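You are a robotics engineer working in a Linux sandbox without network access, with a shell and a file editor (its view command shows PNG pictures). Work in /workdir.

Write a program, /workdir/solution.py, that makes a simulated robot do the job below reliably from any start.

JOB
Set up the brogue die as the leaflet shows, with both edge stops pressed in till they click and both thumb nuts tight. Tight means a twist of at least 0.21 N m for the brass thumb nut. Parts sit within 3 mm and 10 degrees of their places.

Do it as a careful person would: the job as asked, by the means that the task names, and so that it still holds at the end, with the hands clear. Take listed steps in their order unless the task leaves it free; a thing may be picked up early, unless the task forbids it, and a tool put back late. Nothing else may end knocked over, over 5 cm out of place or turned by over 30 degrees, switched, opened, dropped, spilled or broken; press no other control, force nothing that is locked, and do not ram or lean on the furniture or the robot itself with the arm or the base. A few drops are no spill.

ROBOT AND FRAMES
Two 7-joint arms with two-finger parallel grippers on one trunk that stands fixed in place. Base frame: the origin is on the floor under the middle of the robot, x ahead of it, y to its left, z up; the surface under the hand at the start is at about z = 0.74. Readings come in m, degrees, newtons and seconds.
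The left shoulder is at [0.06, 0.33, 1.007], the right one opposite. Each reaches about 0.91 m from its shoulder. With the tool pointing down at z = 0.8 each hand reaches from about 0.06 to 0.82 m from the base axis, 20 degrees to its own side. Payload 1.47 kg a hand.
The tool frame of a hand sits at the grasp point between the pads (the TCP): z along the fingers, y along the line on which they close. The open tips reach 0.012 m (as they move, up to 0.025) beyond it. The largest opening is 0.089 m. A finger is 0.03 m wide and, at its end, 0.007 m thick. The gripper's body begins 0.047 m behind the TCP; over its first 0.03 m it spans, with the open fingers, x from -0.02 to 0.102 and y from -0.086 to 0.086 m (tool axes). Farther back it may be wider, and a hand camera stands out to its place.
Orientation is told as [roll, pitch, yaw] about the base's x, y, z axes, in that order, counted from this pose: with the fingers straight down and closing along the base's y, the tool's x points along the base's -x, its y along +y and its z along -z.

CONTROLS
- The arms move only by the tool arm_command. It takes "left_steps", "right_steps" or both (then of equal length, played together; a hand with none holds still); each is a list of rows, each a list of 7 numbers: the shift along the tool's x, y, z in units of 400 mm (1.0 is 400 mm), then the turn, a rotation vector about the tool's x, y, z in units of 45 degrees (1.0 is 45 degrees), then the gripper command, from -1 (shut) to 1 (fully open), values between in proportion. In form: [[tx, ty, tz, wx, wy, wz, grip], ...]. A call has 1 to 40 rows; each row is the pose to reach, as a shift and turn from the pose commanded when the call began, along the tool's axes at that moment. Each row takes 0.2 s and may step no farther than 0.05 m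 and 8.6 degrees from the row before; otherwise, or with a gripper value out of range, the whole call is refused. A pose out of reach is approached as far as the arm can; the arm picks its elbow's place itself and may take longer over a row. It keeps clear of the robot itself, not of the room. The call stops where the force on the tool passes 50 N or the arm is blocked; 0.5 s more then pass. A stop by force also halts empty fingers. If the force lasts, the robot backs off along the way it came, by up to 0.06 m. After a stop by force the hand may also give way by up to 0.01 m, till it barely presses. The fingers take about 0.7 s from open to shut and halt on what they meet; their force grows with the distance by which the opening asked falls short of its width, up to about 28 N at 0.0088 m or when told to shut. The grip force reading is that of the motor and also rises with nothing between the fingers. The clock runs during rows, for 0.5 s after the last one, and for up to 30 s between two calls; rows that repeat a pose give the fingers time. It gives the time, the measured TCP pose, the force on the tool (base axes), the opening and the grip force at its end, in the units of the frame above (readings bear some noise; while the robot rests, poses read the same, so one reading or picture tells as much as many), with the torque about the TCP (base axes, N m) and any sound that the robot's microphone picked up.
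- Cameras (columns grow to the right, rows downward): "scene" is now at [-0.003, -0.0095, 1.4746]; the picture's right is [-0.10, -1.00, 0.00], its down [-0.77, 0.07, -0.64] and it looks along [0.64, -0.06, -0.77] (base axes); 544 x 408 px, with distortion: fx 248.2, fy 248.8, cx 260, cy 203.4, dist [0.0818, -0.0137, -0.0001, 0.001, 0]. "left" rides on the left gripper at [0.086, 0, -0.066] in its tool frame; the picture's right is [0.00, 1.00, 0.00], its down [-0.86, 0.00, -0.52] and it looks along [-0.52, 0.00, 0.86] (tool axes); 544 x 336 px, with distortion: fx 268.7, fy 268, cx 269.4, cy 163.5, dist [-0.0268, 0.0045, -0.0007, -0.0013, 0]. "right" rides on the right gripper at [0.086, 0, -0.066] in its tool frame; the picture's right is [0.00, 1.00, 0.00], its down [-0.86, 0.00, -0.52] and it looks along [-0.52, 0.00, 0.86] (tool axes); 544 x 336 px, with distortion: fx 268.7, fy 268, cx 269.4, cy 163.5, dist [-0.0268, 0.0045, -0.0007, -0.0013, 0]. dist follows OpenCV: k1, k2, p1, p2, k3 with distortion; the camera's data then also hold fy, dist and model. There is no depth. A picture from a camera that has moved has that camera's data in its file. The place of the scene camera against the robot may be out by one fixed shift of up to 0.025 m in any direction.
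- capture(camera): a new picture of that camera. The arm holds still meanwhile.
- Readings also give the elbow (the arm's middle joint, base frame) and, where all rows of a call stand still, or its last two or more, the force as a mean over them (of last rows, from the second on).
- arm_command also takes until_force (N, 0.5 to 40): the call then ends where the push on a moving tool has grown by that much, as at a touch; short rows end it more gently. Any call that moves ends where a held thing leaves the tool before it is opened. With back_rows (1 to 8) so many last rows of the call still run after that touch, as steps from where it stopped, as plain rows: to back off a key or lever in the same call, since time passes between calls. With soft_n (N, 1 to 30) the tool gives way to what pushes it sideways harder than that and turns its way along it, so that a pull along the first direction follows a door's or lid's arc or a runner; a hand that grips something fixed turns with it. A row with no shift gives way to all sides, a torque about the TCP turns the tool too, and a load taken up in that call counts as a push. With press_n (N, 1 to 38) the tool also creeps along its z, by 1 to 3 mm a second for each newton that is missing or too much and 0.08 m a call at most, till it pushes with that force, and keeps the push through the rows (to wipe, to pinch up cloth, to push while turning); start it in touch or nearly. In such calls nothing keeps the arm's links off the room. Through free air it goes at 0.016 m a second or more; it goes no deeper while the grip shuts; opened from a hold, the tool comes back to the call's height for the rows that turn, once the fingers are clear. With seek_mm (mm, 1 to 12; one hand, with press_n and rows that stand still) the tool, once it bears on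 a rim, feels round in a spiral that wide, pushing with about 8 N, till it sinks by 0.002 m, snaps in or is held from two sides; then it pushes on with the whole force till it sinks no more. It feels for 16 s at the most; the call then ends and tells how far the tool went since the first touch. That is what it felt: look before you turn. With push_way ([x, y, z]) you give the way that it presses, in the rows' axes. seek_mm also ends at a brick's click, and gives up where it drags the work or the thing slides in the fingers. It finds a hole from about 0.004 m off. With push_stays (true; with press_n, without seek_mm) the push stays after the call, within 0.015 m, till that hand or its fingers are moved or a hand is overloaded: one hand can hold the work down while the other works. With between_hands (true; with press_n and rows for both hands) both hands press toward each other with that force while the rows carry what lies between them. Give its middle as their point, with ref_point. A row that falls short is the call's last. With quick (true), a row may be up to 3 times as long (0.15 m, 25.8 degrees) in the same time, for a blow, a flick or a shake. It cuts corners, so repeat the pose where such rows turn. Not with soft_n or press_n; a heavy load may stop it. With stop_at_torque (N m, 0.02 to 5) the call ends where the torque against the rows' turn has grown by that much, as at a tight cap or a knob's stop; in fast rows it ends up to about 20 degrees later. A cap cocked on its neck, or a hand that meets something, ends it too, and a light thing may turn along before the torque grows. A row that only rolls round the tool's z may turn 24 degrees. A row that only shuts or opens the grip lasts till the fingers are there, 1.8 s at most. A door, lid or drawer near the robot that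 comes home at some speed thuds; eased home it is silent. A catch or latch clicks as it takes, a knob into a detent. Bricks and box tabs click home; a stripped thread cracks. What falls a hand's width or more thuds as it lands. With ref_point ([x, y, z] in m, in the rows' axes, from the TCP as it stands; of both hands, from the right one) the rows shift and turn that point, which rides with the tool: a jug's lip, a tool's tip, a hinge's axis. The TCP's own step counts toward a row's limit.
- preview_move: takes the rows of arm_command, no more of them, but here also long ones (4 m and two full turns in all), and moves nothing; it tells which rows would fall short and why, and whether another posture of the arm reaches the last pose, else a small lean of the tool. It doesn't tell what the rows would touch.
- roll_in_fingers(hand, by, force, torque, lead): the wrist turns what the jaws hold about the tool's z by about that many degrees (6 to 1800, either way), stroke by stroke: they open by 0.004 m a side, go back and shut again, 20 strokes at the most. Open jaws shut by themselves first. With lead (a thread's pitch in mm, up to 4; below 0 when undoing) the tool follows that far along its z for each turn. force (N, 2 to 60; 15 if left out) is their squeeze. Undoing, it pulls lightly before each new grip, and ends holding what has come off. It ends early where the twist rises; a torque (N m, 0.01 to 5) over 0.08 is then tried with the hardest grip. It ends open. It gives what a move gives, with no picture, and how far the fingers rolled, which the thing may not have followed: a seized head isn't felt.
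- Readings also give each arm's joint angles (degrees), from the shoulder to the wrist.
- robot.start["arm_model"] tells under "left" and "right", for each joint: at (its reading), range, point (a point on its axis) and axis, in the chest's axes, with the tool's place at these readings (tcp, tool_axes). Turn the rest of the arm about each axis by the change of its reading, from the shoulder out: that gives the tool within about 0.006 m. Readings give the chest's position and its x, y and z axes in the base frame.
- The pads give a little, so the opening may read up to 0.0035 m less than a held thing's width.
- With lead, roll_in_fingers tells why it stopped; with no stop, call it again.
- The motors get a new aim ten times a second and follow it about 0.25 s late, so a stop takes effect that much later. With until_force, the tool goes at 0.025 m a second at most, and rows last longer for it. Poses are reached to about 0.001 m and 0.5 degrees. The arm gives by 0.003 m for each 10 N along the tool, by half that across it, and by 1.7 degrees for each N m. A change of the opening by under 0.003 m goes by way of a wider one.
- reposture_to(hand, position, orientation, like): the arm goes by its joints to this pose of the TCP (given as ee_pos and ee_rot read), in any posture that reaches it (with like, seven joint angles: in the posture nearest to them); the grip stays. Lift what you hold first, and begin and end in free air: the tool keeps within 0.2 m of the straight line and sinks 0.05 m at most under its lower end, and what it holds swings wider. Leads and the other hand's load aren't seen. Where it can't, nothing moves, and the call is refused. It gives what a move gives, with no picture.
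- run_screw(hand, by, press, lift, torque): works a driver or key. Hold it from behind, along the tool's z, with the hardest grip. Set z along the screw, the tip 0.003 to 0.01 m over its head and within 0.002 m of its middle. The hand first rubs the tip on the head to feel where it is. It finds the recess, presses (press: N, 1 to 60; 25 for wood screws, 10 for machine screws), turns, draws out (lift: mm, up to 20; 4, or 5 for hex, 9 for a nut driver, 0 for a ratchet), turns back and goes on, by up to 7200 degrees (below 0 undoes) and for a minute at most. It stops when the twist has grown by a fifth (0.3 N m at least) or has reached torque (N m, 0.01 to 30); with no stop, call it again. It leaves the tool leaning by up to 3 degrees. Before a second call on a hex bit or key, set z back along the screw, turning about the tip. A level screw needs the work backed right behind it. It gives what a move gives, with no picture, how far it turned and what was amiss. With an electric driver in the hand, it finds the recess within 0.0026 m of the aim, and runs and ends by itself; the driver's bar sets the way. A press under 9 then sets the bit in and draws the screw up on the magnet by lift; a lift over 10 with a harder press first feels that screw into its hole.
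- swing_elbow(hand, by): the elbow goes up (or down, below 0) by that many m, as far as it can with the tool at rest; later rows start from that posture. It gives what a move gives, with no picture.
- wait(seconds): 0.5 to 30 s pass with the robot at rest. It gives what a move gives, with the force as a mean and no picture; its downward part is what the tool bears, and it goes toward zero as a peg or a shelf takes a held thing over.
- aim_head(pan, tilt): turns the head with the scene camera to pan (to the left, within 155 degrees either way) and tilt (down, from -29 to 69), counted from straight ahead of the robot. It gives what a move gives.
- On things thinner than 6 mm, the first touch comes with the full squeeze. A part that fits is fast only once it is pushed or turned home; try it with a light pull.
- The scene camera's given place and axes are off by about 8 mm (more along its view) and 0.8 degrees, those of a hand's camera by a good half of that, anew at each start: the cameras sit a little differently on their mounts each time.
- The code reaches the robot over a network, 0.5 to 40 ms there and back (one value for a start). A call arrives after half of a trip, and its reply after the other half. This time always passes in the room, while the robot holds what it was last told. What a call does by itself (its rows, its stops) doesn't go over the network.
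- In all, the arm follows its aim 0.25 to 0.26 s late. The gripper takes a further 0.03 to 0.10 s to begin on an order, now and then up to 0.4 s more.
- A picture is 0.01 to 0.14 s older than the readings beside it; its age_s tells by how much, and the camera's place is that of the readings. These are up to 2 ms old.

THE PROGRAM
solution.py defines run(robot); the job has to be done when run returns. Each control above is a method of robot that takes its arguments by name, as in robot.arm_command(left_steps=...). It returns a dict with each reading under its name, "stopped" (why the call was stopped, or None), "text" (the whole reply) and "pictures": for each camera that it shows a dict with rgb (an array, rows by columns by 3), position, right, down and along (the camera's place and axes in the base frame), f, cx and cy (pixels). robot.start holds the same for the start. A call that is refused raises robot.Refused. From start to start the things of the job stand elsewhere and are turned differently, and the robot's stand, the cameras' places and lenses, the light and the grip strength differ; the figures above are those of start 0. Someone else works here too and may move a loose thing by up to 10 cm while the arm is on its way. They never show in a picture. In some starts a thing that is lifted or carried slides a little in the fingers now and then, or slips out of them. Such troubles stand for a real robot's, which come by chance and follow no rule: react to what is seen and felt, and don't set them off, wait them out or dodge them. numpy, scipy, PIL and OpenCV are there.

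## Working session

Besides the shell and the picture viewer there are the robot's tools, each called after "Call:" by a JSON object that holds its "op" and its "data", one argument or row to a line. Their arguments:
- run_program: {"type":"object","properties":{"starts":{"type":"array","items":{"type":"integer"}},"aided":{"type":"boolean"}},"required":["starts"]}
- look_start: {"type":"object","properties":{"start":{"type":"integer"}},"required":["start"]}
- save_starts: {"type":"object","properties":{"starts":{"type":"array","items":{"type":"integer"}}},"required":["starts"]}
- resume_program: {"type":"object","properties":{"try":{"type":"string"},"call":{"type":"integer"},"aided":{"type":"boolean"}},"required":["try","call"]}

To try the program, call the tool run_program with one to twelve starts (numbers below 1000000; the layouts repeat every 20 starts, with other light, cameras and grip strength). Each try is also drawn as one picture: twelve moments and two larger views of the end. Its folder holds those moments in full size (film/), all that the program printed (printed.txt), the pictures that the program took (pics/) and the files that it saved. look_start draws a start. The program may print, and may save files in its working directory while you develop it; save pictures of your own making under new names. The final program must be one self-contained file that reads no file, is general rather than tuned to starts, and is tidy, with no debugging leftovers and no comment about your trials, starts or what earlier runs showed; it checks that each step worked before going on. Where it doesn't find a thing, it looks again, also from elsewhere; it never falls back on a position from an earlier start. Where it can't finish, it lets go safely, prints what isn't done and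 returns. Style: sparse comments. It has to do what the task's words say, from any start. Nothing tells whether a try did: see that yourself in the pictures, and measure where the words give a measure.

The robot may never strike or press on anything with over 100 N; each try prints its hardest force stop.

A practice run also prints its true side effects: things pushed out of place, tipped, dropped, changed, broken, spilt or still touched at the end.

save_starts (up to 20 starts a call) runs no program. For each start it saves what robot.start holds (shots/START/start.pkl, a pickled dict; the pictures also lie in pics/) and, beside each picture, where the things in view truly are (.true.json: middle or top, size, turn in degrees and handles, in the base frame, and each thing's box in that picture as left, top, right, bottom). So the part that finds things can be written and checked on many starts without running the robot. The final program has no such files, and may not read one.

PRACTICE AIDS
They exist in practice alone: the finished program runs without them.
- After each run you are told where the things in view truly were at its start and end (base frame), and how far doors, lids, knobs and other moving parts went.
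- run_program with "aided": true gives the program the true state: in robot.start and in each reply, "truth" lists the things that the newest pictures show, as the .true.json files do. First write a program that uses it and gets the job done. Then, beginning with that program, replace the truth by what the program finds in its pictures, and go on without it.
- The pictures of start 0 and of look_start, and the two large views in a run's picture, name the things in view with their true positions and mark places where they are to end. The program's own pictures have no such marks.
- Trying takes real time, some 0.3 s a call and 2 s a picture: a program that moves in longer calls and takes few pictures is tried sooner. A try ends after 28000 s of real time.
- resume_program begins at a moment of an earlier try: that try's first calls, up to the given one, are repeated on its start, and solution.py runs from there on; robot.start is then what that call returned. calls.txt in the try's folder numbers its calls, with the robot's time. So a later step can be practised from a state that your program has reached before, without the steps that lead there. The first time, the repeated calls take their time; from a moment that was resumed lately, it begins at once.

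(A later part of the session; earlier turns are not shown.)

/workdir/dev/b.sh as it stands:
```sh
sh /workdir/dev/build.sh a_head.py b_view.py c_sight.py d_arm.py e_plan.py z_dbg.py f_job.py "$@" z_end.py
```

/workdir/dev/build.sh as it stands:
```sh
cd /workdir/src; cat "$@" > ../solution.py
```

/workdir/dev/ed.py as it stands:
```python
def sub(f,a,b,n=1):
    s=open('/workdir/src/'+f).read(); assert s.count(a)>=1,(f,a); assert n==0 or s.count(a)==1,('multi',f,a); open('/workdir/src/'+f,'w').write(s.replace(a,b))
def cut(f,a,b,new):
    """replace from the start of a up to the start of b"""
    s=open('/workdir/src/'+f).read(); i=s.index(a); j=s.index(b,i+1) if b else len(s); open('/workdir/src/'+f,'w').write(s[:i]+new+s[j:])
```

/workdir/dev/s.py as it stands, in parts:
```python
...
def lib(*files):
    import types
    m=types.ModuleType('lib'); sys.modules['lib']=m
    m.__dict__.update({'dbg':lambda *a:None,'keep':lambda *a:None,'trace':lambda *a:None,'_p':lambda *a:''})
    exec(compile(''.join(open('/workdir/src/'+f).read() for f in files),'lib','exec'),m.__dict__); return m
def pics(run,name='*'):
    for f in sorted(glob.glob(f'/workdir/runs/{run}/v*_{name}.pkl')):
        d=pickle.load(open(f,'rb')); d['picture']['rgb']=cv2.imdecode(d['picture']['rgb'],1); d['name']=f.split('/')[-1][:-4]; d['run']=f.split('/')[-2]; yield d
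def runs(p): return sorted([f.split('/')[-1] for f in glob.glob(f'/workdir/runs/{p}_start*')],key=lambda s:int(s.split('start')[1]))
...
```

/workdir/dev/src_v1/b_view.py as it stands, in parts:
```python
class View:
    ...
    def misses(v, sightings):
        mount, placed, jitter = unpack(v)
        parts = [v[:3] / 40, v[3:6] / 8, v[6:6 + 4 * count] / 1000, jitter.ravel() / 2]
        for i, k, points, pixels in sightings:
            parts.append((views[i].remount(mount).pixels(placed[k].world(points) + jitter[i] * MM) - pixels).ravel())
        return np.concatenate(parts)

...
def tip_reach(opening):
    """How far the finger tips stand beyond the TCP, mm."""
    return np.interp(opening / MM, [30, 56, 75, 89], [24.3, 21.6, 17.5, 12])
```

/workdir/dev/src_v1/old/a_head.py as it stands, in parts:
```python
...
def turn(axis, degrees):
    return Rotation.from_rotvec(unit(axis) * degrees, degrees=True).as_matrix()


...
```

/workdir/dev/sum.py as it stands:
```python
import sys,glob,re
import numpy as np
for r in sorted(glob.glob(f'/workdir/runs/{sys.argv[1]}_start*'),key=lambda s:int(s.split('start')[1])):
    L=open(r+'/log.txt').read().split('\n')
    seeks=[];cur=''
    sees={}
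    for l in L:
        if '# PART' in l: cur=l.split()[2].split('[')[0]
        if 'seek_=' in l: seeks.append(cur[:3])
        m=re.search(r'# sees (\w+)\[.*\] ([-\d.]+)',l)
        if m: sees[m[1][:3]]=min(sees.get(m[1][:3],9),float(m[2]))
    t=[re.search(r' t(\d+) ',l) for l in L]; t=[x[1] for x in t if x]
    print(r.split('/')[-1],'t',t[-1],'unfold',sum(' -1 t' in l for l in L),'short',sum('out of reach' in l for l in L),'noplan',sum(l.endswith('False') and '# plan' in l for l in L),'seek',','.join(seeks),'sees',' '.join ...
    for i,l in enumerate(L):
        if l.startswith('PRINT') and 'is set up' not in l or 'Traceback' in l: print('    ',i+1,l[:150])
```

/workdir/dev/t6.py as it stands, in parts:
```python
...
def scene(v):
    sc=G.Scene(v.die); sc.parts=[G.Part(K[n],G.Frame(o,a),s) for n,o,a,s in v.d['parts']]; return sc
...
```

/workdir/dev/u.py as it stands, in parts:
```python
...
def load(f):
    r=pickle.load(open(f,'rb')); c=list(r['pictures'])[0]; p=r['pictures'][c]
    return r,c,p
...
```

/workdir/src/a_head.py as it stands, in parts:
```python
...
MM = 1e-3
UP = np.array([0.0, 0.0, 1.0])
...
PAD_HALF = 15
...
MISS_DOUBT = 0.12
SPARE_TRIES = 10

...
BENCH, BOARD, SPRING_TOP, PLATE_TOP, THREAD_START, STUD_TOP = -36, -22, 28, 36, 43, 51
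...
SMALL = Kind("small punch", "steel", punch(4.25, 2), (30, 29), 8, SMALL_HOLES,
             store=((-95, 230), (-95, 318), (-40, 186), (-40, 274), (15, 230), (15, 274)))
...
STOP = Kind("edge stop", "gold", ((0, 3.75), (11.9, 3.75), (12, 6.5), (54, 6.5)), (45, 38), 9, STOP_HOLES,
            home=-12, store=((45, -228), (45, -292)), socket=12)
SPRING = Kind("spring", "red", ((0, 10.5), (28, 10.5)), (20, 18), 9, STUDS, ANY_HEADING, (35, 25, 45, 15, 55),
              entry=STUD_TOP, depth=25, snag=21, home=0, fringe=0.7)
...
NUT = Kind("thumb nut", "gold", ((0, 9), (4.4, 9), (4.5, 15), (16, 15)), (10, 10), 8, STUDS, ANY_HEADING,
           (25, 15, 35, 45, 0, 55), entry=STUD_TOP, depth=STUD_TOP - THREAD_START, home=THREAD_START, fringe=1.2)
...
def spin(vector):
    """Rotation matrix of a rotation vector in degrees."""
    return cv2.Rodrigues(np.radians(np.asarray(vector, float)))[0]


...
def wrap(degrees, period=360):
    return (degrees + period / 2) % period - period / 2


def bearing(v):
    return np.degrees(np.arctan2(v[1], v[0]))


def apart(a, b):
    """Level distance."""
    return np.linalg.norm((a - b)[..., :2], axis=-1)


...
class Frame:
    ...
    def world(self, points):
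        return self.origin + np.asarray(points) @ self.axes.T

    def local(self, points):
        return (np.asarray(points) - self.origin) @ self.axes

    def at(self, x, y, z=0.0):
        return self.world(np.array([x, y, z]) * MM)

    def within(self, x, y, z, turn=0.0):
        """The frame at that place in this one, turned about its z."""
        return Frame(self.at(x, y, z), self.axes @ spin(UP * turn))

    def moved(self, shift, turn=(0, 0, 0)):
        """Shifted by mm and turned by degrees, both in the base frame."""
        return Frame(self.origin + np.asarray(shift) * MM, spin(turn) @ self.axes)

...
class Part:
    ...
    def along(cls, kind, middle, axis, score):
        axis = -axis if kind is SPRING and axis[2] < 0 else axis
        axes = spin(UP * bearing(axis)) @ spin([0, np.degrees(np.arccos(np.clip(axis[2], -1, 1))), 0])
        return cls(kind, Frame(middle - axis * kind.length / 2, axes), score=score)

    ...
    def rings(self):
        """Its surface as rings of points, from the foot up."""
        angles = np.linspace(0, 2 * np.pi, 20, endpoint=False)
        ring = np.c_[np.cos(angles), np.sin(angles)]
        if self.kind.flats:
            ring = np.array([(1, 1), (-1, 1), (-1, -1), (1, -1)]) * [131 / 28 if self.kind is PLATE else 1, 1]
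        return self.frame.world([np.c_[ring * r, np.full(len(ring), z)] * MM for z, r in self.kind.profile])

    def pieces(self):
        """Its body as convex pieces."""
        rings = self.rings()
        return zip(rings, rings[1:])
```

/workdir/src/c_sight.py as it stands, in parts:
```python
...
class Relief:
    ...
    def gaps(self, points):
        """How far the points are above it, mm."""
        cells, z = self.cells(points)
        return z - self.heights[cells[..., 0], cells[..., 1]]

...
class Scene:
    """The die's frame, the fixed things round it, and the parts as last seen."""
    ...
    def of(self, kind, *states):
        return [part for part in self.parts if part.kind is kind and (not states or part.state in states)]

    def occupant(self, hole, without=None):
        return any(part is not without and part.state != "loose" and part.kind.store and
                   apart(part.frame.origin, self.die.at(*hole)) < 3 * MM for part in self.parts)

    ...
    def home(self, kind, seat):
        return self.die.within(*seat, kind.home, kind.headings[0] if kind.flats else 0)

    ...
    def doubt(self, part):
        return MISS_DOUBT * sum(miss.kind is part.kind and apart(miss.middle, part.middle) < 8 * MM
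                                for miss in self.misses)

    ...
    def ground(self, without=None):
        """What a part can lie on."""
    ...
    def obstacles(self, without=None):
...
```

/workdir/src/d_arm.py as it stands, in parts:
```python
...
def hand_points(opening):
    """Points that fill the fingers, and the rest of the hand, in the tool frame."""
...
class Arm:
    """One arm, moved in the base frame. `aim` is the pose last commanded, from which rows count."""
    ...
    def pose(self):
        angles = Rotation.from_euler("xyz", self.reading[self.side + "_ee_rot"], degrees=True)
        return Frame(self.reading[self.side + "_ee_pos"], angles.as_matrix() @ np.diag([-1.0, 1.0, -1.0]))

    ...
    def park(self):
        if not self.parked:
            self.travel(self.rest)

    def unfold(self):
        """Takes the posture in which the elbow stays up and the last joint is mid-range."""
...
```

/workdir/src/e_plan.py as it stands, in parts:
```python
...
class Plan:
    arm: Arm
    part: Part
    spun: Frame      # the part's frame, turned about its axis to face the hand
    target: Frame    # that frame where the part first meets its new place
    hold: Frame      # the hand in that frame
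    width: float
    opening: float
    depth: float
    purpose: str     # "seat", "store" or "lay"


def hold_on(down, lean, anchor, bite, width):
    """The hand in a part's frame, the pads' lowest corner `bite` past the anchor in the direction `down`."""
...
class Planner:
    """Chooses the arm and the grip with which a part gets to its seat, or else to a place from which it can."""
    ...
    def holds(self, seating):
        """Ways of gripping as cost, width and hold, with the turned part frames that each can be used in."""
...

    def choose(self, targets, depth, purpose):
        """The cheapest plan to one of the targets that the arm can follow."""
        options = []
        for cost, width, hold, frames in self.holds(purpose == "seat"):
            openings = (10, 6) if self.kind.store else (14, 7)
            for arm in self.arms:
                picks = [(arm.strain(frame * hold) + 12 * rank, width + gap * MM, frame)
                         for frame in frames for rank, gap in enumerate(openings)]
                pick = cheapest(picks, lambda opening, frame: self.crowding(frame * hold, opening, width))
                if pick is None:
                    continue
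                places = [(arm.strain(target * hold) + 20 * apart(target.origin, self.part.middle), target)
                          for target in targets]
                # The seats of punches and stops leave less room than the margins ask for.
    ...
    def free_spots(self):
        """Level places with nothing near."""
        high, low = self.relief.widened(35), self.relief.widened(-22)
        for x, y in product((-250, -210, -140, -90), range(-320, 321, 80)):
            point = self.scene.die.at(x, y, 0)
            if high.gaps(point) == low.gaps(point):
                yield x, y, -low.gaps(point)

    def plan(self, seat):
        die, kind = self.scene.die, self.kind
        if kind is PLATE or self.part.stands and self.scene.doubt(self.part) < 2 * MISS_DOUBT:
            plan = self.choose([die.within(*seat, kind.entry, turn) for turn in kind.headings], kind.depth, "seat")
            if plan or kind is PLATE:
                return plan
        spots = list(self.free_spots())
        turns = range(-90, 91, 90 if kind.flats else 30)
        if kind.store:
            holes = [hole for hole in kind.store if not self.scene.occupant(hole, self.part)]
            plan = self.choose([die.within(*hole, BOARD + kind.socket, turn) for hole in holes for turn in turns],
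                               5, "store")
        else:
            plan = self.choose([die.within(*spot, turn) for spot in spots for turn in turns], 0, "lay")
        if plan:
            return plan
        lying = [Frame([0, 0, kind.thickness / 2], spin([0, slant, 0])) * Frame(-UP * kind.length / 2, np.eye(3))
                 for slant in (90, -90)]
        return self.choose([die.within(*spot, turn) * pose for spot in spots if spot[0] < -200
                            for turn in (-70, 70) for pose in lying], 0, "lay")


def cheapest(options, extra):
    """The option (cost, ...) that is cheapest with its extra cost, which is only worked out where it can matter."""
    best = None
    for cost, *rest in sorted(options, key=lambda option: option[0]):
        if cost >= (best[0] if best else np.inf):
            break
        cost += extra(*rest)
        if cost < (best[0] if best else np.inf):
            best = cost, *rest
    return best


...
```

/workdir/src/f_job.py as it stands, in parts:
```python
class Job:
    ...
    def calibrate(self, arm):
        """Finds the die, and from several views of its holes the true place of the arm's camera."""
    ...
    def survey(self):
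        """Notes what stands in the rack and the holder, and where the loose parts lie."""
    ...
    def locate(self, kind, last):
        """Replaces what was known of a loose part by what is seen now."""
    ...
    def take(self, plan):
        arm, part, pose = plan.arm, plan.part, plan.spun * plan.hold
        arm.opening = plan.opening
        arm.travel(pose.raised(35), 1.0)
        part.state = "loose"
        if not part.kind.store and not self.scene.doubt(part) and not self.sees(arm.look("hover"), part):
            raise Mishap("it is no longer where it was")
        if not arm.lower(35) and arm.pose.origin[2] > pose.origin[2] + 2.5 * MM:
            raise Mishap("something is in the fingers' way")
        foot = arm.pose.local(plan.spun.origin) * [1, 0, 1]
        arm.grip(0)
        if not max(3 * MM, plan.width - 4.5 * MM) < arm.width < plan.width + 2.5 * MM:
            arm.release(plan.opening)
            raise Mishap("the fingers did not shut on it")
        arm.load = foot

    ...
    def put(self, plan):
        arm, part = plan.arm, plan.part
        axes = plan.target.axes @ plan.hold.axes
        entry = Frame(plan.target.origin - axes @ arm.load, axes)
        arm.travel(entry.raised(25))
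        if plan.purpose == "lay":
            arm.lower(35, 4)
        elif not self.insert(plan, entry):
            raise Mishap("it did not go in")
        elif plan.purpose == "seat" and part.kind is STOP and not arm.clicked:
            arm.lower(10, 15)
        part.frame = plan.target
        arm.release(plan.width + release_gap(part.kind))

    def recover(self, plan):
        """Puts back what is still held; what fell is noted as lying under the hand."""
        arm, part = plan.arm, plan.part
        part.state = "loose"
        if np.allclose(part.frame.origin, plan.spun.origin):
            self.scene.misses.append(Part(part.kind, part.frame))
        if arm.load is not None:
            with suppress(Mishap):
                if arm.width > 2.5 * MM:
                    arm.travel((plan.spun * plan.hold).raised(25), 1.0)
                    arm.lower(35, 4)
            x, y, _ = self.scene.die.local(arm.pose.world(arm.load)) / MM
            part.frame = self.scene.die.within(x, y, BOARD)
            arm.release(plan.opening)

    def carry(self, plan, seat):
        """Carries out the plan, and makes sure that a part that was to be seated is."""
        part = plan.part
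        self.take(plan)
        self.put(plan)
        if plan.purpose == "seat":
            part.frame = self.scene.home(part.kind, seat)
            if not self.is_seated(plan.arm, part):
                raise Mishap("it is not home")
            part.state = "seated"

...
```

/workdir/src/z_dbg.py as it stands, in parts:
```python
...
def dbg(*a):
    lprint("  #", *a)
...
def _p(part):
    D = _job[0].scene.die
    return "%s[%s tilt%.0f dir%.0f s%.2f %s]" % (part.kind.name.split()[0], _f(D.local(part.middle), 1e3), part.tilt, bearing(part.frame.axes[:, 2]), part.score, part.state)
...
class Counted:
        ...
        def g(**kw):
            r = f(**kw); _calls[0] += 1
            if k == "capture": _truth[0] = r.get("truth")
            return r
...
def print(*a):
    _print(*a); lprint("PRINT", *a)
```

Call:
{"op": "run_program", "data": {
  "starts": [49],
  "aided": true
}}

```text
start 49: the program ran to its end; ended at 759 s after 370 calls; force stops 0; side effects: none; picture: runs/017_start49/film.png
truly, at the start (base frame, m): large punch middle [0.54, 0.294, 0.778], turned -90.0 degrees; large punch middle [0.595, 0.25, 0.778], turned -90.0 degrees; large punch middle [0.65, 0.338, 0.778], turned -90.0 degrees; large punch middle [0.65, 0.206, 0.778], turned -90.0 degrees; small punch middle [0.54, 0.338, 0.778], turned -90.0 degrees; small punch middle [0.54, 0.25, 0.778], turned -90.0 degrees; small punch middle [0.595, 0.294, 0.778], turned -90.0 degrees; small punch middle [0.595, 0.206, 0.778], turned -90.0 degrees; small punch middle [0.65, 0.294, 0.778], turned -90.0 degrees; small punch middle [0.65, 0.25, 0.778], turned -90.0 degrees; diamond punch middle [0.54, 0.206, 0.778], turned -90.0 degrees; diamond punch middle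 [0.595, 0.338, 0.778], turned -90.0 degrees; blue stripper plate middle [0.515, 0.02, 0.768], turned -90.0 degrees; red rubber spring middle [0.786, -0.307, 0.751], turned 93.0 degrees; red rubber spring middle [0.706, -0.335, 0.768], turned 68.0 degrees; brass thumb nut middle [0.448, 0.04, 0.748], turned 57.0 degrees
truly, at the end (base frame, m): large punch middle [0.635, -0.046, 0.786], turned -11.0 degrees; large punch middle [0.635, -0.002, 0.786], turned -34.0 degrees; large punch middle [0.635, 0.086, 0.786], turned -89.0 degrees; large punch middle [0.635, 0.043, 0.786], turned -78.0 degrees; small punch middle [0.648, 0.02, 0.786], turned -169.0 degrees; small punch middle [0.622, -0.024, 0.786], turned -125.0 degrees; small punch middle [0.648, 0.064, 0.786], turned -125.0 degrees; small punch middle [0.622, 0.064, 0.786], turned -88.0 degrees; small punch middle [0.622, 0.02, 0.786], turned -80.0 degrees; diamond punch middle [0.635, -0.068, 0.786], turned -45.0 degrees; diamond punch middle [0.635, 0.108, 0.786], turned -134.0 degrees; blue stripper plate middle [0.515, 0.02, 0.768], turned -90.0 degrees; red rubber spring middle [0.445, -0.083, 0.751], turned -120.0 degrees; red rubber spring middle [0.635, -0.096, 0.79], turned 74.0 degrees; brass thumb nut middle [0.448, 0.04, 0.748], turned 57.0 degrees; yellow edge stop middle [0.672, 0.086, 0.792], turned -104.0 degrees
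spring: it is no longer where it was; looking again
spring: it slipped out of the fingers; looking again
Stopped: a spring lies where it cannot be gripped. Not done: spring, stripper plate, thumb nut, tightening the thumb nuts.
```

```bash
cd /workdir; python dev/sum.py 017; grep -n "spring" runs/017_start49/log.txt | head -30; n=$(grep -n "PART spring" runs/017_start49/log.txt | head -1 | cut -d: -f1); tail -n +$n runs/017_start49/log.txt | cut -c1-230
```

```text
017_start49 t 759 unfold 15 short 0 noplan 0 seek sma,lar,edg sees sma0.52 lar0.75 dia0.73 spr0.00 nut roll
     424 PRINT spring: it is no longer where it was; looking again
     449 PRINT spring: it slipped out of the fingers; looking again
     466 PRINT Stopped: a spring lies where it cannot be gripped. Not done: spring, stripper plate, thumb nut, tightening the thumb nuts.
89:  # survey spring[71.2,-354.8,-8.0 tilt0 dir0 s0.94 loose]
90:  # survey spring[151.0,-327.2,-25.5 tilt90 dir3 s0.86 loose]
91:  # survey spring[0.0,-115.0,14.0 tilt0 dir0 s0.00 seated]
92:  # survey spring[-0.0,115.0,14.0 tilt0 dir0 s0.00 seated]
93:  # survey spring[0.0,-115.0,14.0 tilt0 dir0 s0.00 seated]
94:  # survey spring[-0.0,115.0,14.0 tilt0 dir0 s0.00 seated]
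95:  # survey spring[0.0,-115.0,14.0 tilt0 dir0 s0.00 seated]
96:  # survey spring[-0.0,115.0,14.0 tilt0 dir0 s0.00 seated]
97:  # survey spring[0.0,-115.0,14.0 tilt0 dir0 s0.00 seated]
98:  # survey spring[-0.0,115.0,14.0 tilt0 dir0 s0.00 seated]
99:  # survey spring[0.0,-115.0,14.0 tilt0 dir0 s0.00 seated]
100:  # survey spring[-0.0,115.0,14.0 tilt0 dir0 s0.00 seated]
101:  # survey spring[0.0,-115.0,14.0 tilt0 dir0 s0.00 seated]
102:  # survey spring[-0.0,115.0,14.0 tilt0 dir0 s0.00 seated]
103:  # survey spring[0.0,-115.0,14.0 tilt0 dir0 s0.00 seated]
104:  # survey spring[-0.0,115.0,14.0 tilt0 dir0 s0.00 seated]
105:  # survey spring[0.0,-115.0,14.0 tilt0 dir0 s0.00 seated]
106:  # survey spring[-0.0,115.0,14.0 tilt0 dir0 s0.00 seated]
368:  # examine spring[70.9,-355.1,-8.0 tilt0 dir0 s0.95 loose]
369:  # PART spring[70.9,-355.1,-8.0 tilt0 dir0 s0.95 loose] (0, -115)
374:  # sees spring[70.9,-355.1,-8.0 tilt0 dir0 s0.95 loose] 1.00
386:  # sees spring[0.0,-115.0,14.0 tilt0 dir0 s0.95 loose] 0.83
396:  # examine spring[150.3,-327.8,-25.5 tilt90 dir2 s0.95 loose]
397:  # PART spring[150.3,-327.8,-25.5 tilt90 dir2 s0.95 loose] (0, 115)
402:  # sees spring[150.3,-327.8,-25.5 tilt90 dir2 s0.95 loose] 1.00
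417:  # examine spring[-210.0,-161.2,-25.5 tilt90 dir110 s0.95 loose]
418:  # PART spring[-210.0,-161.2,-25.5 tilt90 dir110 s0.95 loose] (0, 115)
423:  # sees spring[-210.0,-161.2,-25.5 tilt90 dir110 s0.95 loose] 0.00
424:PRINT spring: it is no longer where it was; looking again
430:  # examine spring[-263.8,-183.4,-25.5 tilt90 dir32 s0.97 loose]
  # PART spring[70.9,-355.1,-8.0 tilt0 dir0 s0.95 loose] (0, -115)
  # plan seat right cost 7 h0 l35 -> h0 l35 [   0. -115.   51.] open 35.0 15 True
    291 r 9 t600 p 703.0,-333.0,828.6 h-0 l35 e 1.5,1.3,0.3 a0.2 F 0.7,-0.7,-0.6 T0.03 w35.2/35.0 q1,-12,-3,10  
    292 r 3 t601 p 701.3,-333.9,828.7 h-0 l35 e -0.2,0.4,0.4 a0.3 F 1.2,0.7,0.0 T0.00 w35.2/35.0 q1,-12,-3,10  
    pic 037 hover
  # sees spring[70.9,-355.1,-8.0 tilt0 dir0 s0.95 loose] 1.00
    294 r 9 t604 p 700.8,-334.7,791.6 h-0 l35 e -0.7,-0.4,-1.7 a0.3 F -0.4,0.4,-0.1 T-0.04 w35.2/35.0 q-1,-12,-8,10 until=8 
    295 r 2 t605 p 700.8,-334.7,791.5 h-0 l35 e -0.7,-0.4,-1.8 a0.3 F 0.8,-0.4,-0.1 T0.02 w20.9/0.0 q-1,-12,-8,10  
    296 r 15 t608 p 630.4,-94.3,890.9 h-0 l35 e 0.7,0.1,1.3 a0.4 F 0.3,-0.5,-0.2 T-0.03 w20.9/0.0 q-23,-33,12,56  
    297 r 3 t609 p 629.3,-95.4,888.9 h-0 l35 e -0.4,-1.0,-0.7 a0.4 F 0.0,0.3,0.1 T0.01 w20.9/0.0 q-24,-34,12,56  
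    298 r 6 t611 p 627.6,-95.3,865.9 h-0 l35 e -2.1,-0.9,-1.7 a0.4 F 0.3,0.9,-1.1 T0.00 w20.9/0.0 q-26,-35,8,59 until=8 
    299 r 3 t612 p 629.5,-94.2,867.6 h-0 l35 e -0.2,0.2,-0.0 a0.4 F -1.2,0.6,0.6 T0.04 w20.9/0.0 q-25,-35,9,59  
    300 r 8 t614 p 629.1,-95.1,840.0 h-0 l35 e -0.6,-0.7,0.4 a0.4 F 0.2,-0.4,-0.4 T0.03 w20.9/0.0 q-28,-36,5,62 until=8 
    301 r 2 t615 p 629.1,-95.1,840.0 h-0 l35 e -0.6,-0.7,0.4 a0.3 F -0.5,-0.6,-0.2 T0.00 w27.7/28.0 q-28,-36,5,62  
    302 r 7 t617 p 629.1,-94.7,871.8 h-0 l35 e -0.6,-0.3,0.2 a0.3 F 1.4,0.3,-0.6 T0.01 w27.7/28.0 q-25,-35,9,58  
    303 r 19 t622 p 509.3,-134.6,865.0 h90 l30 e -0.9,0.0,-0.8 a0.4 F 0.5,0.5,-0.5 T-0.03 w88.8/89.0 q79,-18,35,-65  
    pic 038 check
  # sees spring[0.0,-115.0,14.0 tilt0 dir0 s0.95 loose] 0.83
    305 r 3 t623 p 508.2,-134.8,876.6 h90 l30 e -2.0,-0.2,-0.4 a0.4 F -0.2,-0.6,-0.3 T0.02 w88.8/89.0 q82,-17,36,-64  
    306 r 8 t625 p 479.2,-330.9,1045.5 h90 l30 e -1.0,-1.1,-1.6 a0.3 F -0.8,0.1,-0.1 T0.02 w88.8/89.0 q110,-15,76,-75  
    307 r -1 t628 p 450.0,-329.8,1027.2 h-0 l-0 e -0.2,-0.0,0.1 a0.4 F -0.2,0.2,0.7 T0.01 w88.8/89.0 q0,0,73,-0  
    308 r 11 t631 p 729.8,-359.7,883.3 h2 l35 e -3.5,3.4,-1.7 a0.2 F 0.0,-0.1,0.0 T0.01 w88.8/89.0 q3,9,8,-13  
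    309 r 3 t632 p 734.2,-364.3,885.6 h2 l35 e 0.9,-1.2,0.6 a0.1 F -0.7,0.3,0.0 T-0.01 w88.8/89.0 q4,9,8,-13  
    pic 039 near
    311 r 6 t634 p 731.8,-258.5,885.3 h2 l35 e 2.0,-5.4,0.3 a0.1 F 0.2,0.3,0.2 T0.00 w88.8/89.0 q-9,3,8,4  
    312 r 3 t635 p 730.8,-253.3,886.3 h2 l35 e 1.0,-0.2,1.3 a0.1 F -0.2,-0.2,-0.1 T0.01 w88.8/89.0 q-10,3,8,5  
    pic 040 near
  # examine spring[150.3,-327.8,-25.5 tilt90 dir2 s0.95 loose]
  # PART spring[150.3,-327.8,-25.5 tilt90 dir2 s0.95 loose] (0, 115)
  # plan lay right cost 36 h2 l45 -> h-70 l45 [-215. -147.  -26.] open 35.0 5 True
    315 r 10 t642 p 783.5,-304.1,804.9 h2 l45 e 0.3,2.9,0.8 a0.1 F 0.4,0.1,0.2 T0.01 w34.8/35.0 q1,4,-13,-4  
    316 r 3 t643 p 783.0,-307.2,804.9 h2 l45 e -0.2,-0.2,0.8 a0.1 F -0.1,0.0,-0.5 T-0.01 w34.8/35.0 q1,3,-13,-4  
    pic 041 hover
  # sees spring[150.3,-327.8,-25.5 tilt90 dir2 s0.95 loose] 1.00
    318 r 9 t646 p 783.5,-307.9,770.4 h2 l45 e 0.3,-0.9,1.3 a0.1 F -0.3,0.0,0.3 T-0.04 w34.8/35.0 q2,3,-16,-4 until=8 
    319 r 2 t647 p 783.5,-308.0,770.2 h2 l45 e 0.3,-1.0,1.1 a0.1 F 0.6,0.0,0.8 T-0.02 w20.3/0.0 q2,3,-16,-4  
    320 r 26 t653 p 426.8,-138.3,794.2 h-70 l45 e 2.4,-0.7,-1.2 a0.2 F 0.1,0.2,0.2 T0.01 w20.3/0.0 q-77,36,60,88  
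    321 r 9 t655 p 425.4,-139.1,769.7 h-70 l45 e 1.0,-1.5,9.3 a0.2 F -0.3,-0.4,0.3 T0.00 w20.3/0.0 q-74,37,58,89 until=4 ['stopped in row 9 (right): touch']
    322 r 2 t656 p 424.7,-138.1,769.7 h-70 l45 e 0.3,-0.5,0.0 a0.2 F 0.5,-0.2,0.1 T0.01 w27.5/28.0 q-74,37,58,89  
    323 r 7 t658 p 425.9,-137.9,802.2 h-70 l45 e 1.5,-0.3,0.5 a0.2 F -0.2,0.2,0.2 T0.06 w27.5/28.0 q-78,34,60,88  
    324 r 6 t660 p 426.2,-137.8,877.5 h-70 l45 e 1.8,-0.2,0.5 a0.2 F 0.5,0.5,-0.7 T-0.04 w88.4/89.0 q-88,28,66,85  
    325 r 8 t662 p 482.0,-329.9,1044.5 h-70 l45 e 1.8,-0.1,-2.6 a0.2 F -0.4,-0.5,0.5 T0.00 w88.4/89.0 q-113,16,58,59  
    326 r -1 t666 p 450.0,-329.5,1026.9 h-0 l0 e -0.2,0.3,-0.2 a0.2 F 0.2,1.8,-1.1 T0.00 w88.4/89.0 q-0,-0,73,0  
    327 r 9 t668 p 403.6,-213.9,886.0 h27 l35 e 1.8,0.0,1.0 a0.2 F 0.1,0.6,0.3 T-0.02 w88.4/89.0 q-11,15,-0,-24  
    pic 042 near
    329 r 6 t670 p 351.2,-113.8,883.2 h27 l35 e 0.2,2.6,-1.8 a0.2 F 0.6,-0.1,-0.7 T0.00 w88.4/89.0 q24,19,-1,1  
    330 r 3 t671 p 350.7,-117.5,885.3 h27 l35 e -0.3,-1.1,0.3 a0.2 F -0.9,-0.2,-0.3 T0.02 w88.4/89.0 q23,19,-0,1  
    pic 043 near
  # examine spring[-210.0,-161.2,-25.5 tilt90 dir110 s0.95 loose]
  # PART spring[-210.0,-161.2,-25.5 tilt90 dir110 s0.95 loose] (0, 115)
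  # plan lay right cost 23 h110 l-20 -> h-60 l70 [-210. -160.  -36.] open 35.0 7 True
    333 r 21 t685 p 421.2,-135.3,806.8 h110 l-20 e -1.0,-2.8,2.5 a0.2 F -0.4,0.5,0.4 T0.02 w35.2/35.0 q0,-28,45,-52  
    334 r 3 t686 p 423.6,-133.2,803.8 h110 l-20 e 1.4,-0.7,-0.5 a0.2 F 0.8,0.0,0.6 T-0.02 w35.2/35.0 q0,-28,45,-52  
    pic 044 hover
  # sees spring[-210.0,-161.2,-25.5 tilt90 dir110 s0.95 loose] 0.00
PRINT spring: it is no longer where it was; looking again
    336 r 21 t691 p 402.7,-214.7,885.2 h28 l35 e 1.1,0.4,0.2 a0.4 F 0.3,-0.4,-0.4 T-0.02 w88.9/89.0 q-7,27,-1,-33  
    pic 045 near
    338 r 6 t693 p 354.0,-118.9,882.8 h27 l35 e 2.9,-1.5,-2.2 a0.2 F -0.3,0.3,0.6 T0.02 w88.9/89.0 q28,31,-1,-8  
    339 r 3 t694 p 350.1,-116.4,885.4 h27 l35 e -1.0,1.0,0.4 a0.2 F -0.1,-0.2,-0.9 T-0.01 w88.9/89.0 q29,31,-0,-7  
    pic 046 near
  # examine spring[-263.8,-183.4,-25.5 tilt90 dir32 s0.97 loose]
    341 r 6 t701 p 348.3,-235.9,889.4 h28 l35 e -0.5,1.8,4.4 a0.1 F 0.7,0.1,0.5 T-0.01 w88.9/89.0 q-52,-66,27,22  
    342 r 3 t702 p 347.9,-237.2,884.5 h28 l35 e -0.9,0.5,-0.5 a0.1 F -0.8,-0.1,-0.2 T0.03 w88.9/89.0 q-62,-79,38,28  
    pic 047 near
    344 r 3 t703 p 347.8,-237.2,884.4 h28 l35 e -1.0,0.5,-0.6 a0.1 F 0.3,0.5,0.6 T0.01 w88.9/89.0 q-62,-79,38,28  
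    345 r 8 t705 p 478.5,-330.5,1042.3 h28 l35 e -1.7,-0.7,-4.8 a0.2 F 0.5,-0.2,0.0 T0.00 w88.9/89.0 q-56,-55,57,8  
    346 r -1 t707 p 450.3,-330.2,1026.5 h-0 l-0 e 0.1,-0.4,-0.6 a0.3 F 0.0,-0.5,-0.3 T0.02 w88.9/89.0 q-0,0,73,0  
    347 r 10 t711 p 296.9,-142.7,885.3 h28 l35 e -0.0,-2.0,0.3 a0.2 F -0.9,0.2,-0.5 T0.01 w88.9/89.0 q-40,-76,34,61  
    pic 048 near
  # examine spring[-264.0,-183.3,-25.5 tilt90 dir32 s0.95 loose]
  # PART spring[-264.0,-183.3,-25.5 tilt90 dir32 s0.95 loose] (0, 115)
  # plan lay right cost 14 h32 l-20 -> h-30 l70 [-210.  -80.  -36.] open 35.0 7 True
    350 r 15 t723 p 379.8,-158.3,802.6 h32 l-20 e 1.0,0.1,-1.7 a0.1 F 0.2,0.3,-0.4 T0.00 w35.0/35.0 q-111,-29,64,20  
    351 r 3 t724 p 378.8,-158.5,804.6 h32 l-20 e -0.0,-0.1,0.3 a0.1 F -0.9,0.0,0.4 T0.02 w35.0/35.0 q-111,-29,64,20  
    pic 049 hover
  # sees spring[-264.0,-183.3,-25.5 tilt90 dir32 s0.95 loose] 1.00
    353 r 9 t726 p 379.0,-158.5,771.3 h32 l-20 e 0.2,-0.1,2.0 a0.1 F 0.1,-0.4,-0.1 T0.01 w35.0/35.0 q-117,-34,61,23 until=8 
    354 r 2 t728 p 378.5,-158.6,771.6 h32 l-20 e -0.3,-0.2,2.3 a0.1 F -0.1,-0.1,1.5 T0.01 w21.1/0.0 q-116,-34,61,23  
    355 r 30 t731 p 390.1,-110.7,880.7 h5 l19 e -16.7,-61.4,92.8 a61.1 F 0.4,-0.2,-0.2 T-0.03 w0.0/0.0 q-44,-45,35,66  ['heard: thud', 'stopped in row 15 (right): the held thing left the tool =']
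PRINT spring: it slipped out of the fingers; looking again
    356 r 2 t732 p 390.3,-110.9,880.7 h5 l19 e 0.2,-0.2,0.0 a0.0 F 0.2,-0.2,-0.8 T0.01 w35.0/35.0 q-44,-45,35,66  
    357 r 7 t734 p 391.1,-111.7,913.9 h5 l19 e 1.0,-1.0,1.2 a0.1 F 0.4,-1.4,-1.0 T-0.01 w35.0/35.0 q-43,-44,42,64  
    358 r 8 t736 p 370.1,-188.8,885.9 h34 l35 e -0.4,-1.2,0.9 a0.2 F -0.1,-1.1,0.7 T0.04 w88.8/89.0 q-58,-78,20,37  
    pic 050 near
    360 r 6 t738 p 309.1,-97.0,883.8 h34 l35 e -0.0,-0.7,-1.2 a0.2 F 0.0,-0.1,0.2 T-0.01 w88.8/89.0 q-39,-81,21,69  
    pic 051 near
  # examine spring[-189.9,-102.9,-23.8 tilt83 dir153 s0.88 loose]
    362 r 6 t743 p 428.6,-160.1,883.1 h33 l35 e -0.0,-1.5,-1.9 a0.2 F -1.0,0.4,0.3 T0.01 w88.8/89.0 q-64,-79,6,48  
    pic 052 near
    364 r 3 t744 p 428.5,-160.0,883.0 h33 l35 e -0.1,-1.4,-2.0 a0.2 F -0.2,-0.4,0.2 T0.00 w88.8/89.0 q-64,-79,6,48  
    365 r 8 t746 p 479.3,-328.7,1047.1 h33 l35 e -0.9,1.1,-0.0 a0.2 F -0.5,-0.1,0.1 T0.03 w88.8/89.0 q-56,-47,54,-1  
    366 r -1 t748 p 450.1,-329.7,1027.4 h-0 l0 e -0.1,0.1,0.3 a0.3 F 0.1,-0.3,0.4 T0.02 w88.8/89.0 q0,-0,73,0  
    367 r 10 t751 p 368.1,-65.7,886.0 h32 l35 e -1.1,0.4,1.0 a0.4 F -0.7,0.6,0.9 T0.00 w88.8/89.0 q26,10,-4,5  
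    pic 053 near
  # examine spring[-189.8,-102.7,-25.5 tilt90 dir-29 s0.95 loose]
  # PART spring[-189.8,-102.7,-25.5 tilt90 dir-29 s0.95 loose] (0, 115)
PRINT Stopped: a spring lies where it cannot be gripped. Not done: spring, stripper plate, thumb nut, tightening the thumb nuts.
    369 r 12 t758 p 402.4,-412.0,1068.2 h0 l0 e 2.2,-2.2,1.1 a0.4 F 0.6,-0.6,-0.2 T0.02 w88.8/89.0 q-10,-4,80,-10  
    370 r 3 t759 p 399.1,-409.5,1066.5 h0 l0 e -1.1,0.3,-0.6 a0.4 F 0.0,-0.5,-0.8 T0.00 w88.8/89.0 q-9,-4,80,-9  
```

```bash
cd /workdir/dev; cat > mc.py <<'E'
from s import *
import time
G=lib('a_head.py','b_view.py','c_sight.py','d_arm.py','e_plan.py'); G._hl=lambda p:''
K={k.name:k for k in G.LEAFLET_ORDER}
KK={'small':G.SMALL,'large':G.LARGE,'diamond':G.DIAMOND,'edge':G.STOP,'spring':G.SPRING,'thumb':G.NUT}
class Rb: pass
def arms():
    r=Rb(); r.start=pickle.load(open('/workdir/shots/0/start.pkl','rb'))
    A=[G.Arm(r,s) for s in ('left','right')]
    for a in A: a.can_follow=lambda w:True
    return A
def stage(run,kind,k):
    """scene with everything before the k-th part of the kind seated"""
    d=next(pics(run,'check')); sc=G.Scene(G.Frame(*d['die'])); sc.parts=[G.Part(K[n],G.Frame(o,a),s) for n,o,a,s in d['parts']]
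    sc.parts=[p for p in sc.parts if not p.kind.store]
    for q in (G.SMALL,G.LARGE,G.DIAMOND,G.STOP): sc.parts+=[G.Part(q,sc.die.within(*h,G.BOARD),'stored') for h in q.store]
    for q in G.LEAFLET_ORDER:
        for i,(p,s) in enumerate(zip(sc.of(q),q.seats)):
            if q is kind and i==k: return sc,p,s
            p.frame=sc.home(q,s); p.state='seated'
            if q is G.NUT: pass
def drop(sc,p,rng,region):
    kind=p.kind; g=sc.ground(p); o=sc.obstacles(p)
    while True:
        x,y=rng.uniform(*region[:2]),rng.uniform(*region[2:]); z=-g.gaps(sc.die.at(x,y,0))
        ax=G.spin(G.UP*rng.uniform(0,360))[:,0]; h=kind.thickness/2
        if kind is G.NUT: ax=G.UP*rng.choice([1,-1]); h=kind.length/2
        q=G.Part.along(kind,sc.die.at(x,y,z)+G.UP*h,ax,1)
        R=q.rings(); R=np.concatenate([np.linspace(a,b,8) for a,b in zip(R,R[1:])]).reshape(-1,3)
        if o.gaps(R).min()>-.5 and np.ptp(g.gaps(R*[1,1,0]))<.5: p.frame=q.frame; p.state='loose'; return x,y,G.bearing(ax),ax[2]
REG={'small':(-150,110,-150,330),'large':(-150,110,-150,330),'diamond':(-150,110,-150,330),'edge':(-100,140,-340,130),'spring':(-270,140,-380,200),'thumb':(-270,140,-380,200)}
if __name__=='__main__':
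    A=arms(); N=int(sys.argv[1])
    for name in sys.argv[2:]:
        kind=KK[name]; rng=np.random.default_rng(1); res={}; bad=[]; t0=time.time()
        for i in range(N):
            run=rng.choice(runs('016')); sc,p,seat=stage(run,kind,rng.integers(len(kind.seats))); w=drop(sc,p,rng,REG[name])
            plan=G.Planner(sc,A,p).plan(seat); r=plan and (plan.purpose+('-flat' if plan.purpose=='lay' and abs(plan.target.axes[2,2])<.5 else ''))
            res[r]=res.get(r,0)+1
            if not plan: bad.append('%s:%d,%d,%d'%(run[9:],*w[:3])+('v' if w[3]<-.5 else ''))
        print(name,res,'%.1fs'%((time.time()-t0)/N),*bad,flush=True)
E
(python mc.py 60 small diamond spring > mc1.txt &  python mc.py 60 large edge thumb > mc2.txt; wait); cat mc1.txt mc2.txt
```

```text
small {'lay-flat': 18, None: 18, 'store': 24} 1.9s 24:-39,247,147 29:-64,228,109 24:-15,-94,-135 28:9,290,14 36:71,134,93 24:67,-14,77 38:80,166,88 21:20,56,-47 24:-83,-114,92 28:-54,-97,73 21:51,229,-86 29:-18,226,106 36:-21,316,102 29:-81,257,-141 24:100,109,-81 28:59,-21,101 21:-105,144,13 29:48,190,-99
diamond {'lay-flat': 19, 'store': 30, None: 11} 1.9s 38:-83,-114,92 29:51,229,-86 24:-25,-88,80 38:96,17,-88 28:-5,89,152 28:59,-21,101 38:-16,-4,62 28:-52,149,179 38:34,-45,115 38:-105,144,13 36:37,39,103
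spring {'lay': 37, None: 13, 'lay-flat': 10} 3.5s 29:-48,-219,57 28:-60,56,53 29:80,119,-44 24:25,104,101 36:106,99,-41 29:62,-181,-164 38:-192,-152,83 21:-6,-159,137 29:83,44,-143 24:-53,-25,12 28:118,-177,-88 28:-73,-66,76 36:-183,195,-98
large {'lay-flat': 25, 'store': 21, None: 14} 1.8s 24:-15,-94,-135 36:71,134,93 24:67,-14,77 38:80,166,88 21:20,56,-47 24:-83,-114,92 29:51,229,-86 29:-18,226,106 36:-21,316,102 38:96,17,-88 28:-5,89,152 38:34,-45,115 38:-105,144,13 21:48,190,-99
edge {'lay-flat': 18, 'store': 27, None: 15} 1.8s 28:-72,-46,-80 28:104,-61,93 28:22,-99,-88 24:72,52,101 21:40,54,-98 38:82,-59,-29 28:-77,112,-88 28:88,90,-118 38:-39,-152,-19 28:14,-85,76 24:-70,113,-111 24:71,113,-85 29:73,38,97 28:92,77,-33 28:-76,-163,164
thumb {None: 32, 'seat': 28} 2.6s 28:-134,77,-180v 21:-215,-146,-180v 24:-253,-73,-180v 38:-209,95,-180v 28:-154,-255,-180v 36:-208,-100,-180v 36:68,133,-180v 21:-202,-162,-180v 21:-196,-150,-180v 21:62,-181,-180v 38:-64,-335,-180v 38:-56,-200,-180v 38:-6,-159,-180v 24:-256,-271,-180v 28:-204,172,-180v 29:-251,-278,-180v 28:-80,133,-180v 21:-244,-326,-180v 28:-98,-332,-180v 21:-222,-314,-180v 21:-202,-366,-180v 24:-243,-283,-180v 28:-247,-156,-180v 29:-30,-342,-180v 24:133,-378,0 28:-218,87,-180v 28:-73,-66,-180v 21:-7,-157,-180v 28:-152,169,-180v 29:-47,-147,-180v 38:-249,15,-180v 21:-227,-151,-180v
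```

```bash
cd /workdir/dev; cat > t12.py <<'E'
from mc import *
A=arms()
sc,p,seat=stage('016_start21',G.NUT,0); kind=G.NUT; die=sc.die
print(die.origin)
p.frame=G.Part.along(kind,die.at(-215,-146,-28),-G.UP,1).frame
P=G.Planner(sc,A,p)
spots=list(P.free_spots()); print(spots)
lying=[G.Frame([0,0,kind.thickness/2],G.spin([0,s,0]))*G.Frame(-G.UP*kind.length/2,np.eye(3)) for s in (90,-90)]
T=[die.within(-210,-160,-36,turn)*pose for turn in (-70,70,0,180) for pose in lying]
def gaps(pose,o):
    f,r=(pose.world(q) for q in G.hand_points(o)); return round(float(P.tight.gaps(f).min()),1),round(float(P.wide.gaps(r).min()),1)
for cost,w,hold,frames in P.holds(False):
    if cost>21: continue
    pk=max((gaps(f*hold,.044) for f in frames),key=min)
    pl=max((gaps(t*hold,.037) for t in T),key=min)
    print(round(cost),round(np.degrees(np.arctan2(hold.axes[2,0],-hold.axes[2,2]))),pk,pl)
E
python t12.py
```

```text
[ 0.63494309 -0.02990607  0.77601553]
[(-250, -320, np.float64(-36.0)), (-250, -240, np.float64(-36.0)), (-250, -80, np.float64(-36.0)), (-250, 0, np.float64(-36.0)), (-250, 80, np.float64(-36.0)), (-250, 160, np.float64(-36.0)), (-250, 240, np.float64(-36.0)), (-250, 320, np.float64(-36.0)), (-210, -320, np.float64(-36.0)), (-210, -240, np.float64(-36.0)), (-210, -80, np.float64(-36.0)), (-210, 0, np.float64(-36.0)), (-210, 80, np.float64(-36.0)), (-210, 160, np.float64(-36.0)), (-210, 240, np.float64(-36.0)), (-210, 320, np.float64(-36.0)), (-140, -320, np.float64(-22.0)), (-140, -240, np.float64(-22.0)), (-140, -160, np.float64(-22.0)), (-140, 0, np.float64(-22.0)), (-90, -320, np.float64(-22.0)), (-90, -240, np.float64(-22.0)), (-90, -160, np.float64(-22.0)), (-90, 0, np.float64(-22.0)), (-90, 240, np.float64(-14.0)), (-90, 320, np.float64(-14.0))]
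4 150 (-0.7, 14.7) (-6.0, 11.0)
3 160 (-0.6, 16.0) (-3.4, 2.0)
2 166 (-0.6, 16.2) (-0.5, -2.3)
1 180 (-0.5, 15.5) (-16.0, -27.0)
21 180 (1.5, 17.5) (-16.0, -27.0)
0 -165 (-0.6, 16.2) (-16.4, -66.2)
20 -165 (1.4, 18.2) (-19.4, -69.2)
2 -150 (-0.7, 14.7) (-22.0, -46.1)
4 -135 (-1.0, 9.2) (-21.7, -17.3)
5 -120 (-1.3, 5.8) (-4.0, -0.4)
6 -110 (-1.5, 1.3) (-4.1, 12.5)
```

```bash
cd /workdir/dev; cp -r ../src /workdir/dev/src_v2; python - <<'E'
from ed import *
sub('a_head.py','''    def pieces(self):''','''    def surface(self):
        rings = self.rings()
        return np.linspace(rings[:-1], rings[1:], 12).reshape(-1, 3)

    def pieces(self):''')
sub('e_plan.py','''# "seat", "store" or "lay"''','''# "seat", "store", "lay" or "shift"''')
sub('e_plan.py','''    def choose(self, targets, depth, purpose):
        """The cheapest plan to one of the targets that the arm can follow."""
        options = []
        for cost, width, hold, frames in self.holds(purpose == "seat"):
            openings = (10, 6) if self.kind.store else (14, 7)
''','''    def scoops(self):
        """Like holds, but from any side and on whatever the pads can reach: good only for shifting the part."""
        part, kind, body = self.part, self.kind, self.part.surface()
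        floor, upright = body[:, 2].min(), abs(part.tilt - 90) > 80
        anchors = kind.anchors[:1] if upright else np.linspace(4, kind.length / MM - 4, 5)
        for anchor, heading, (lean, slide) in product(anchors, range(0, 360, 15),
                                                      ((0, 0), (0, 12), (0, -12), (25, 0), (45, 0))):
            point = part.frame.at(0, 0, anchor)
            frame, height = Frame([*point[:2], floor], spin(UP * heading)), (point[2] - floor) / MM
            hold = hold_on(-UP, lean, height, min(height - 0.8, kind.bite), kind.width(anchor)).within(slide, 0, 0)
            x, y, z = (frame * hold).local(body).T / MM
            between = y[(np.abs(x) < PAD_HALF + 1) & (z < tip_reach(0) + 1)]
            skew = np.abs(part.frame.axes[:, 2] @ frame.axes)
            cost = 50 * skew[0] * skew[1] + 10 * skew[1] + lean / 5 + 30 * (1 - len(between) / len(y))
            yield cost, np.ceil(np.ptp(between)) * MM, hold.within(0, between.min() + np.ptp(between) / 2, 0), [frame]

    def choose(self, targets, depth, purpose):
        """The cheapest plan to one of the targets that the arm can follow. After a miss other grips get their turn."""
        options, random = [], np.random.default_rng(len(self.scene.misses))
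        for cost, width, hold, frames in self.scoops() if purpose == "shift" else self.holds(purpose == "seat"):
            cost += 120 * self.scene.doubt(self.part) * random.random()
            openings = (10, 6) if self.kind.store or purpose == "shift" else (14, 7)
''')
cut('e_plan.py','''        spots = list(self.free_spots())''','''def cheapest''','''        spots = sorted(self.free_spots(), key=lambda spot: apart(die.at(*spot), self.part.middle))
        near_side = [spot for spot in spots if spot[0] < -200]
        turns = range(-90, 91, 90 if kind.flats else 30)
        holes = [hole for hole in kind.store if not self.scene.occupant(hole, self.part)]
        lying = [Frame([0, 0, kind.thickness / 2], spin([0, slant, 0])) * Frame(-UP * kind.length / 2, np.eye(3))
                 for slant in (90, -90)]
        drop = 7 if kind is NUT else 0
        if kind.store:
            stand = [die.within(*hole, BOARD + kind.socket, turn) for hole in holes for turn in turns], 5, "store"
        else:
            stand = [die.within(*spot, turn) for spot in spots for turn in turns], -drop, "lay"
        turn_round = [die.within(*spot, turn) * pose for spot in near_side for turn in (-70, 70) for pose in lying]
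        return (self.choose(*stand) or self.choose(turn_round, -drop, "lay")
                or self.choose([die.within(*spot, turn) for spot in near_side[:4] for turn in (-70, 0, 70)], 0, "shift"))


''')
sub('f_job.py','''        if not max(3 * MM, plan.width - 4.5 * MM) < arm.width < plan.width + 2.5 * MM:''','''        least = 0 if plan.purpose == "shift" else plan.width - 4.5 * MM
        if not max(2.5 * MM, least) < arm.width < plan.width + 2.5 * MM:''')
sub('f_job.py','''        if plan.purpose == "lay":''','''        if plan.purpose in ("lay", "shift"):''')
sub('f_job.py','''        if np.allclose(part.frame.origin, plan.spun.origin):''','''        if part.frame is not plan.target and part.state != "placed":''') if 0 else None
sub('f_job.py','''        if np.allclose(part.frame.origin, plan.spun.origin):
            self.scene.misses.append(Part(part.kind, part.frame))
''','')
sub('f_job.py','''        self.take(plan)
        self.put(plan)
''','''        try:
            self.take(plan)
            self.put(plan)
        except Mishap:
            self.scene.misses.append(Part(part.kind, part.frame))
            raise
''')
sub('a_head.py','SPARE_TRIES = 10','SPARE_TRIES = 14')
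s=open('mc.py').read()
s=s.replace('''            plan=G.Planner(sc,A,p).plan(seat); r=plan and (plan.purpose+('-flat' if plan.purpose=='lay' and abs(plan.target.axes[2,2])<.5 else ''))
''','''            r=''
            for _ in range(5):
                plan=G.Planner(sc,A,p).plan(seat); r+='X' if not plan else {'seat':'S','store':'R','shift':'>','lay':'u' if abs(plan.target.axes[2,2])>.5 else '_'}[plan.purpose]
                if r[-1] in 'XSR': break
                if r[-1]=='>':
                    ax=plan.target.axes@plan.spun.axes.T@p.frame.axes[:,2]; p.frame=G.Part.along(kind,plan.target.origin+G.UP*(p.middle-plan.spun.origin)[2],ax,1).frame
                else: p.frame=G.Part.along(kind,plan.target.world(G.UP*kind.length/2),plan.target.axes[:,2],1).frame
            plan=r[-1] in 'SR'
''')
open('mc.py','w').write(s)
E
(timeout 570 python mc.py 60 small spring > mc1.txt &  timeout 570 python mc.py 40 thumb edge > mc2.txt; wait); cat mc1.txt mc2.txt
```

```text
small {'_R': 18, '>R': 17, 'R': 24, 'X': 1} 4.9s 28:59,-21,101
thumb {'_uS': 19, 'S': 20, '>_uS': 1} 7.3s
edge {'_R': 14, 'R': 17, '>R': 9} 3.2s
```

```bash
cd /workdir/dev; cat > ../src/x_scoop.py <<'E'


def _lying(kind, slant=90):
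    return Frame([0, 0, kind.thickness / 2], spin([0, slant, 0])) * Frame(-UP * kind.length / 2, np.eye(3))

def _do(job, plan, seat=None):
    if plan is None:
        print("no plan"); return
    try:
        job.carry(plan, seat)
    except Mishap as m:
        print("mishap", plan.part.kind.name, m); job.recover(plan)

def _scoop(job, part, skew):
    P = Planner(job.scene, job.arms, part); every = P.scoops
    P.scoops = lambda: [s for s in every() if abs(np.degrees(np.arccos(min(1, abs(s[3][0].axes[:, 0] @ part.frame.axes[:, 2])))) - skew) < 8]
    spots = sorted([s for s in P.free_spots() if s[0] < -200], key=lambda s: apart(job.scene.die.at(*s), part.middle))
    dbg("SCOOP", skew, _p(part))
    _do(job, P.choose([job.scene.die.within(*s, t) for s in spots[:4] for t in (-70, 0, 70)], 0, "shift"))
    return job.locate(part.kind, part)

def _flat(job, part, drop=0):
    P = Planner(job.scene, job.arms, part)
    _do(job, P.choose([job.scene.die.within(*s, t) * _lying(part.kind, sl) for s in P.free_spots() if s[0] < -200 for t in (-70, -35, 0, 35, 70) for sl in (90, -90)], -drop, "lay"))
    return job.locate(part.kind, part)

def _right(job, part):
    for _ in range(5):
        if part.stands: return
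        dbg("RIGHT", _p(part))
        _do(job, Planner(job.scene, job.arms, part).plan(part.kind.seats[0]))
        part = job.locate(part.kind, part)

def _work(self):
    for arm in self.arms:
        arm.unfold()
        arm.park()
    right, left = (self.calibrate(arm) for arm in reversed(self.arms))
    self.scene = Scene(left.moved((right.origin - left.origin) / MM / 2, UP * wrap(right.yaw - left.yaw) / 2))
    self.survey()
    scene = self.scene
    mode = int(abs(scene.die.origin[0]) * 1e3 + 0.5) % 1
    nut = self.locate(NUT, scene.of(NUT)[0])
    nut = _flat(self, nut, 7)
    P = Planner(scene, self.arms, nut)
    _do(self, P.choose([scene.die.within(*s, t) * Frame(UP * NUT.length, spin([0, 180, 0])) for s in P.free_spots() for t in range(0, 360, 30)], -7, "lay"))
    _right(self, self.locate(NUT, nut))
    for kind, skews in ((SMALL, (30, 45, 90, 75)), (STOP, (45, 90)), (SPRING, (30, 90))):
        part = scene.of(kind)[0]
        if kind is SPRING: part = self.locate(kind, part)
        if part.stands: part = _flat(self, part)
        for skew in skews:
            part = _scoop(self, part, skew)
        _right(self, part)
Job.work = _work
E
sh b.sh x_scoop.py; (timeout 1500 python mc.py 60 spring > mc1.txt 2>&1 &) ; (timeout 1500 python mc.py 60 large diamond > mc2.txt 2>&1 &)
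```

```text
(no output)
```

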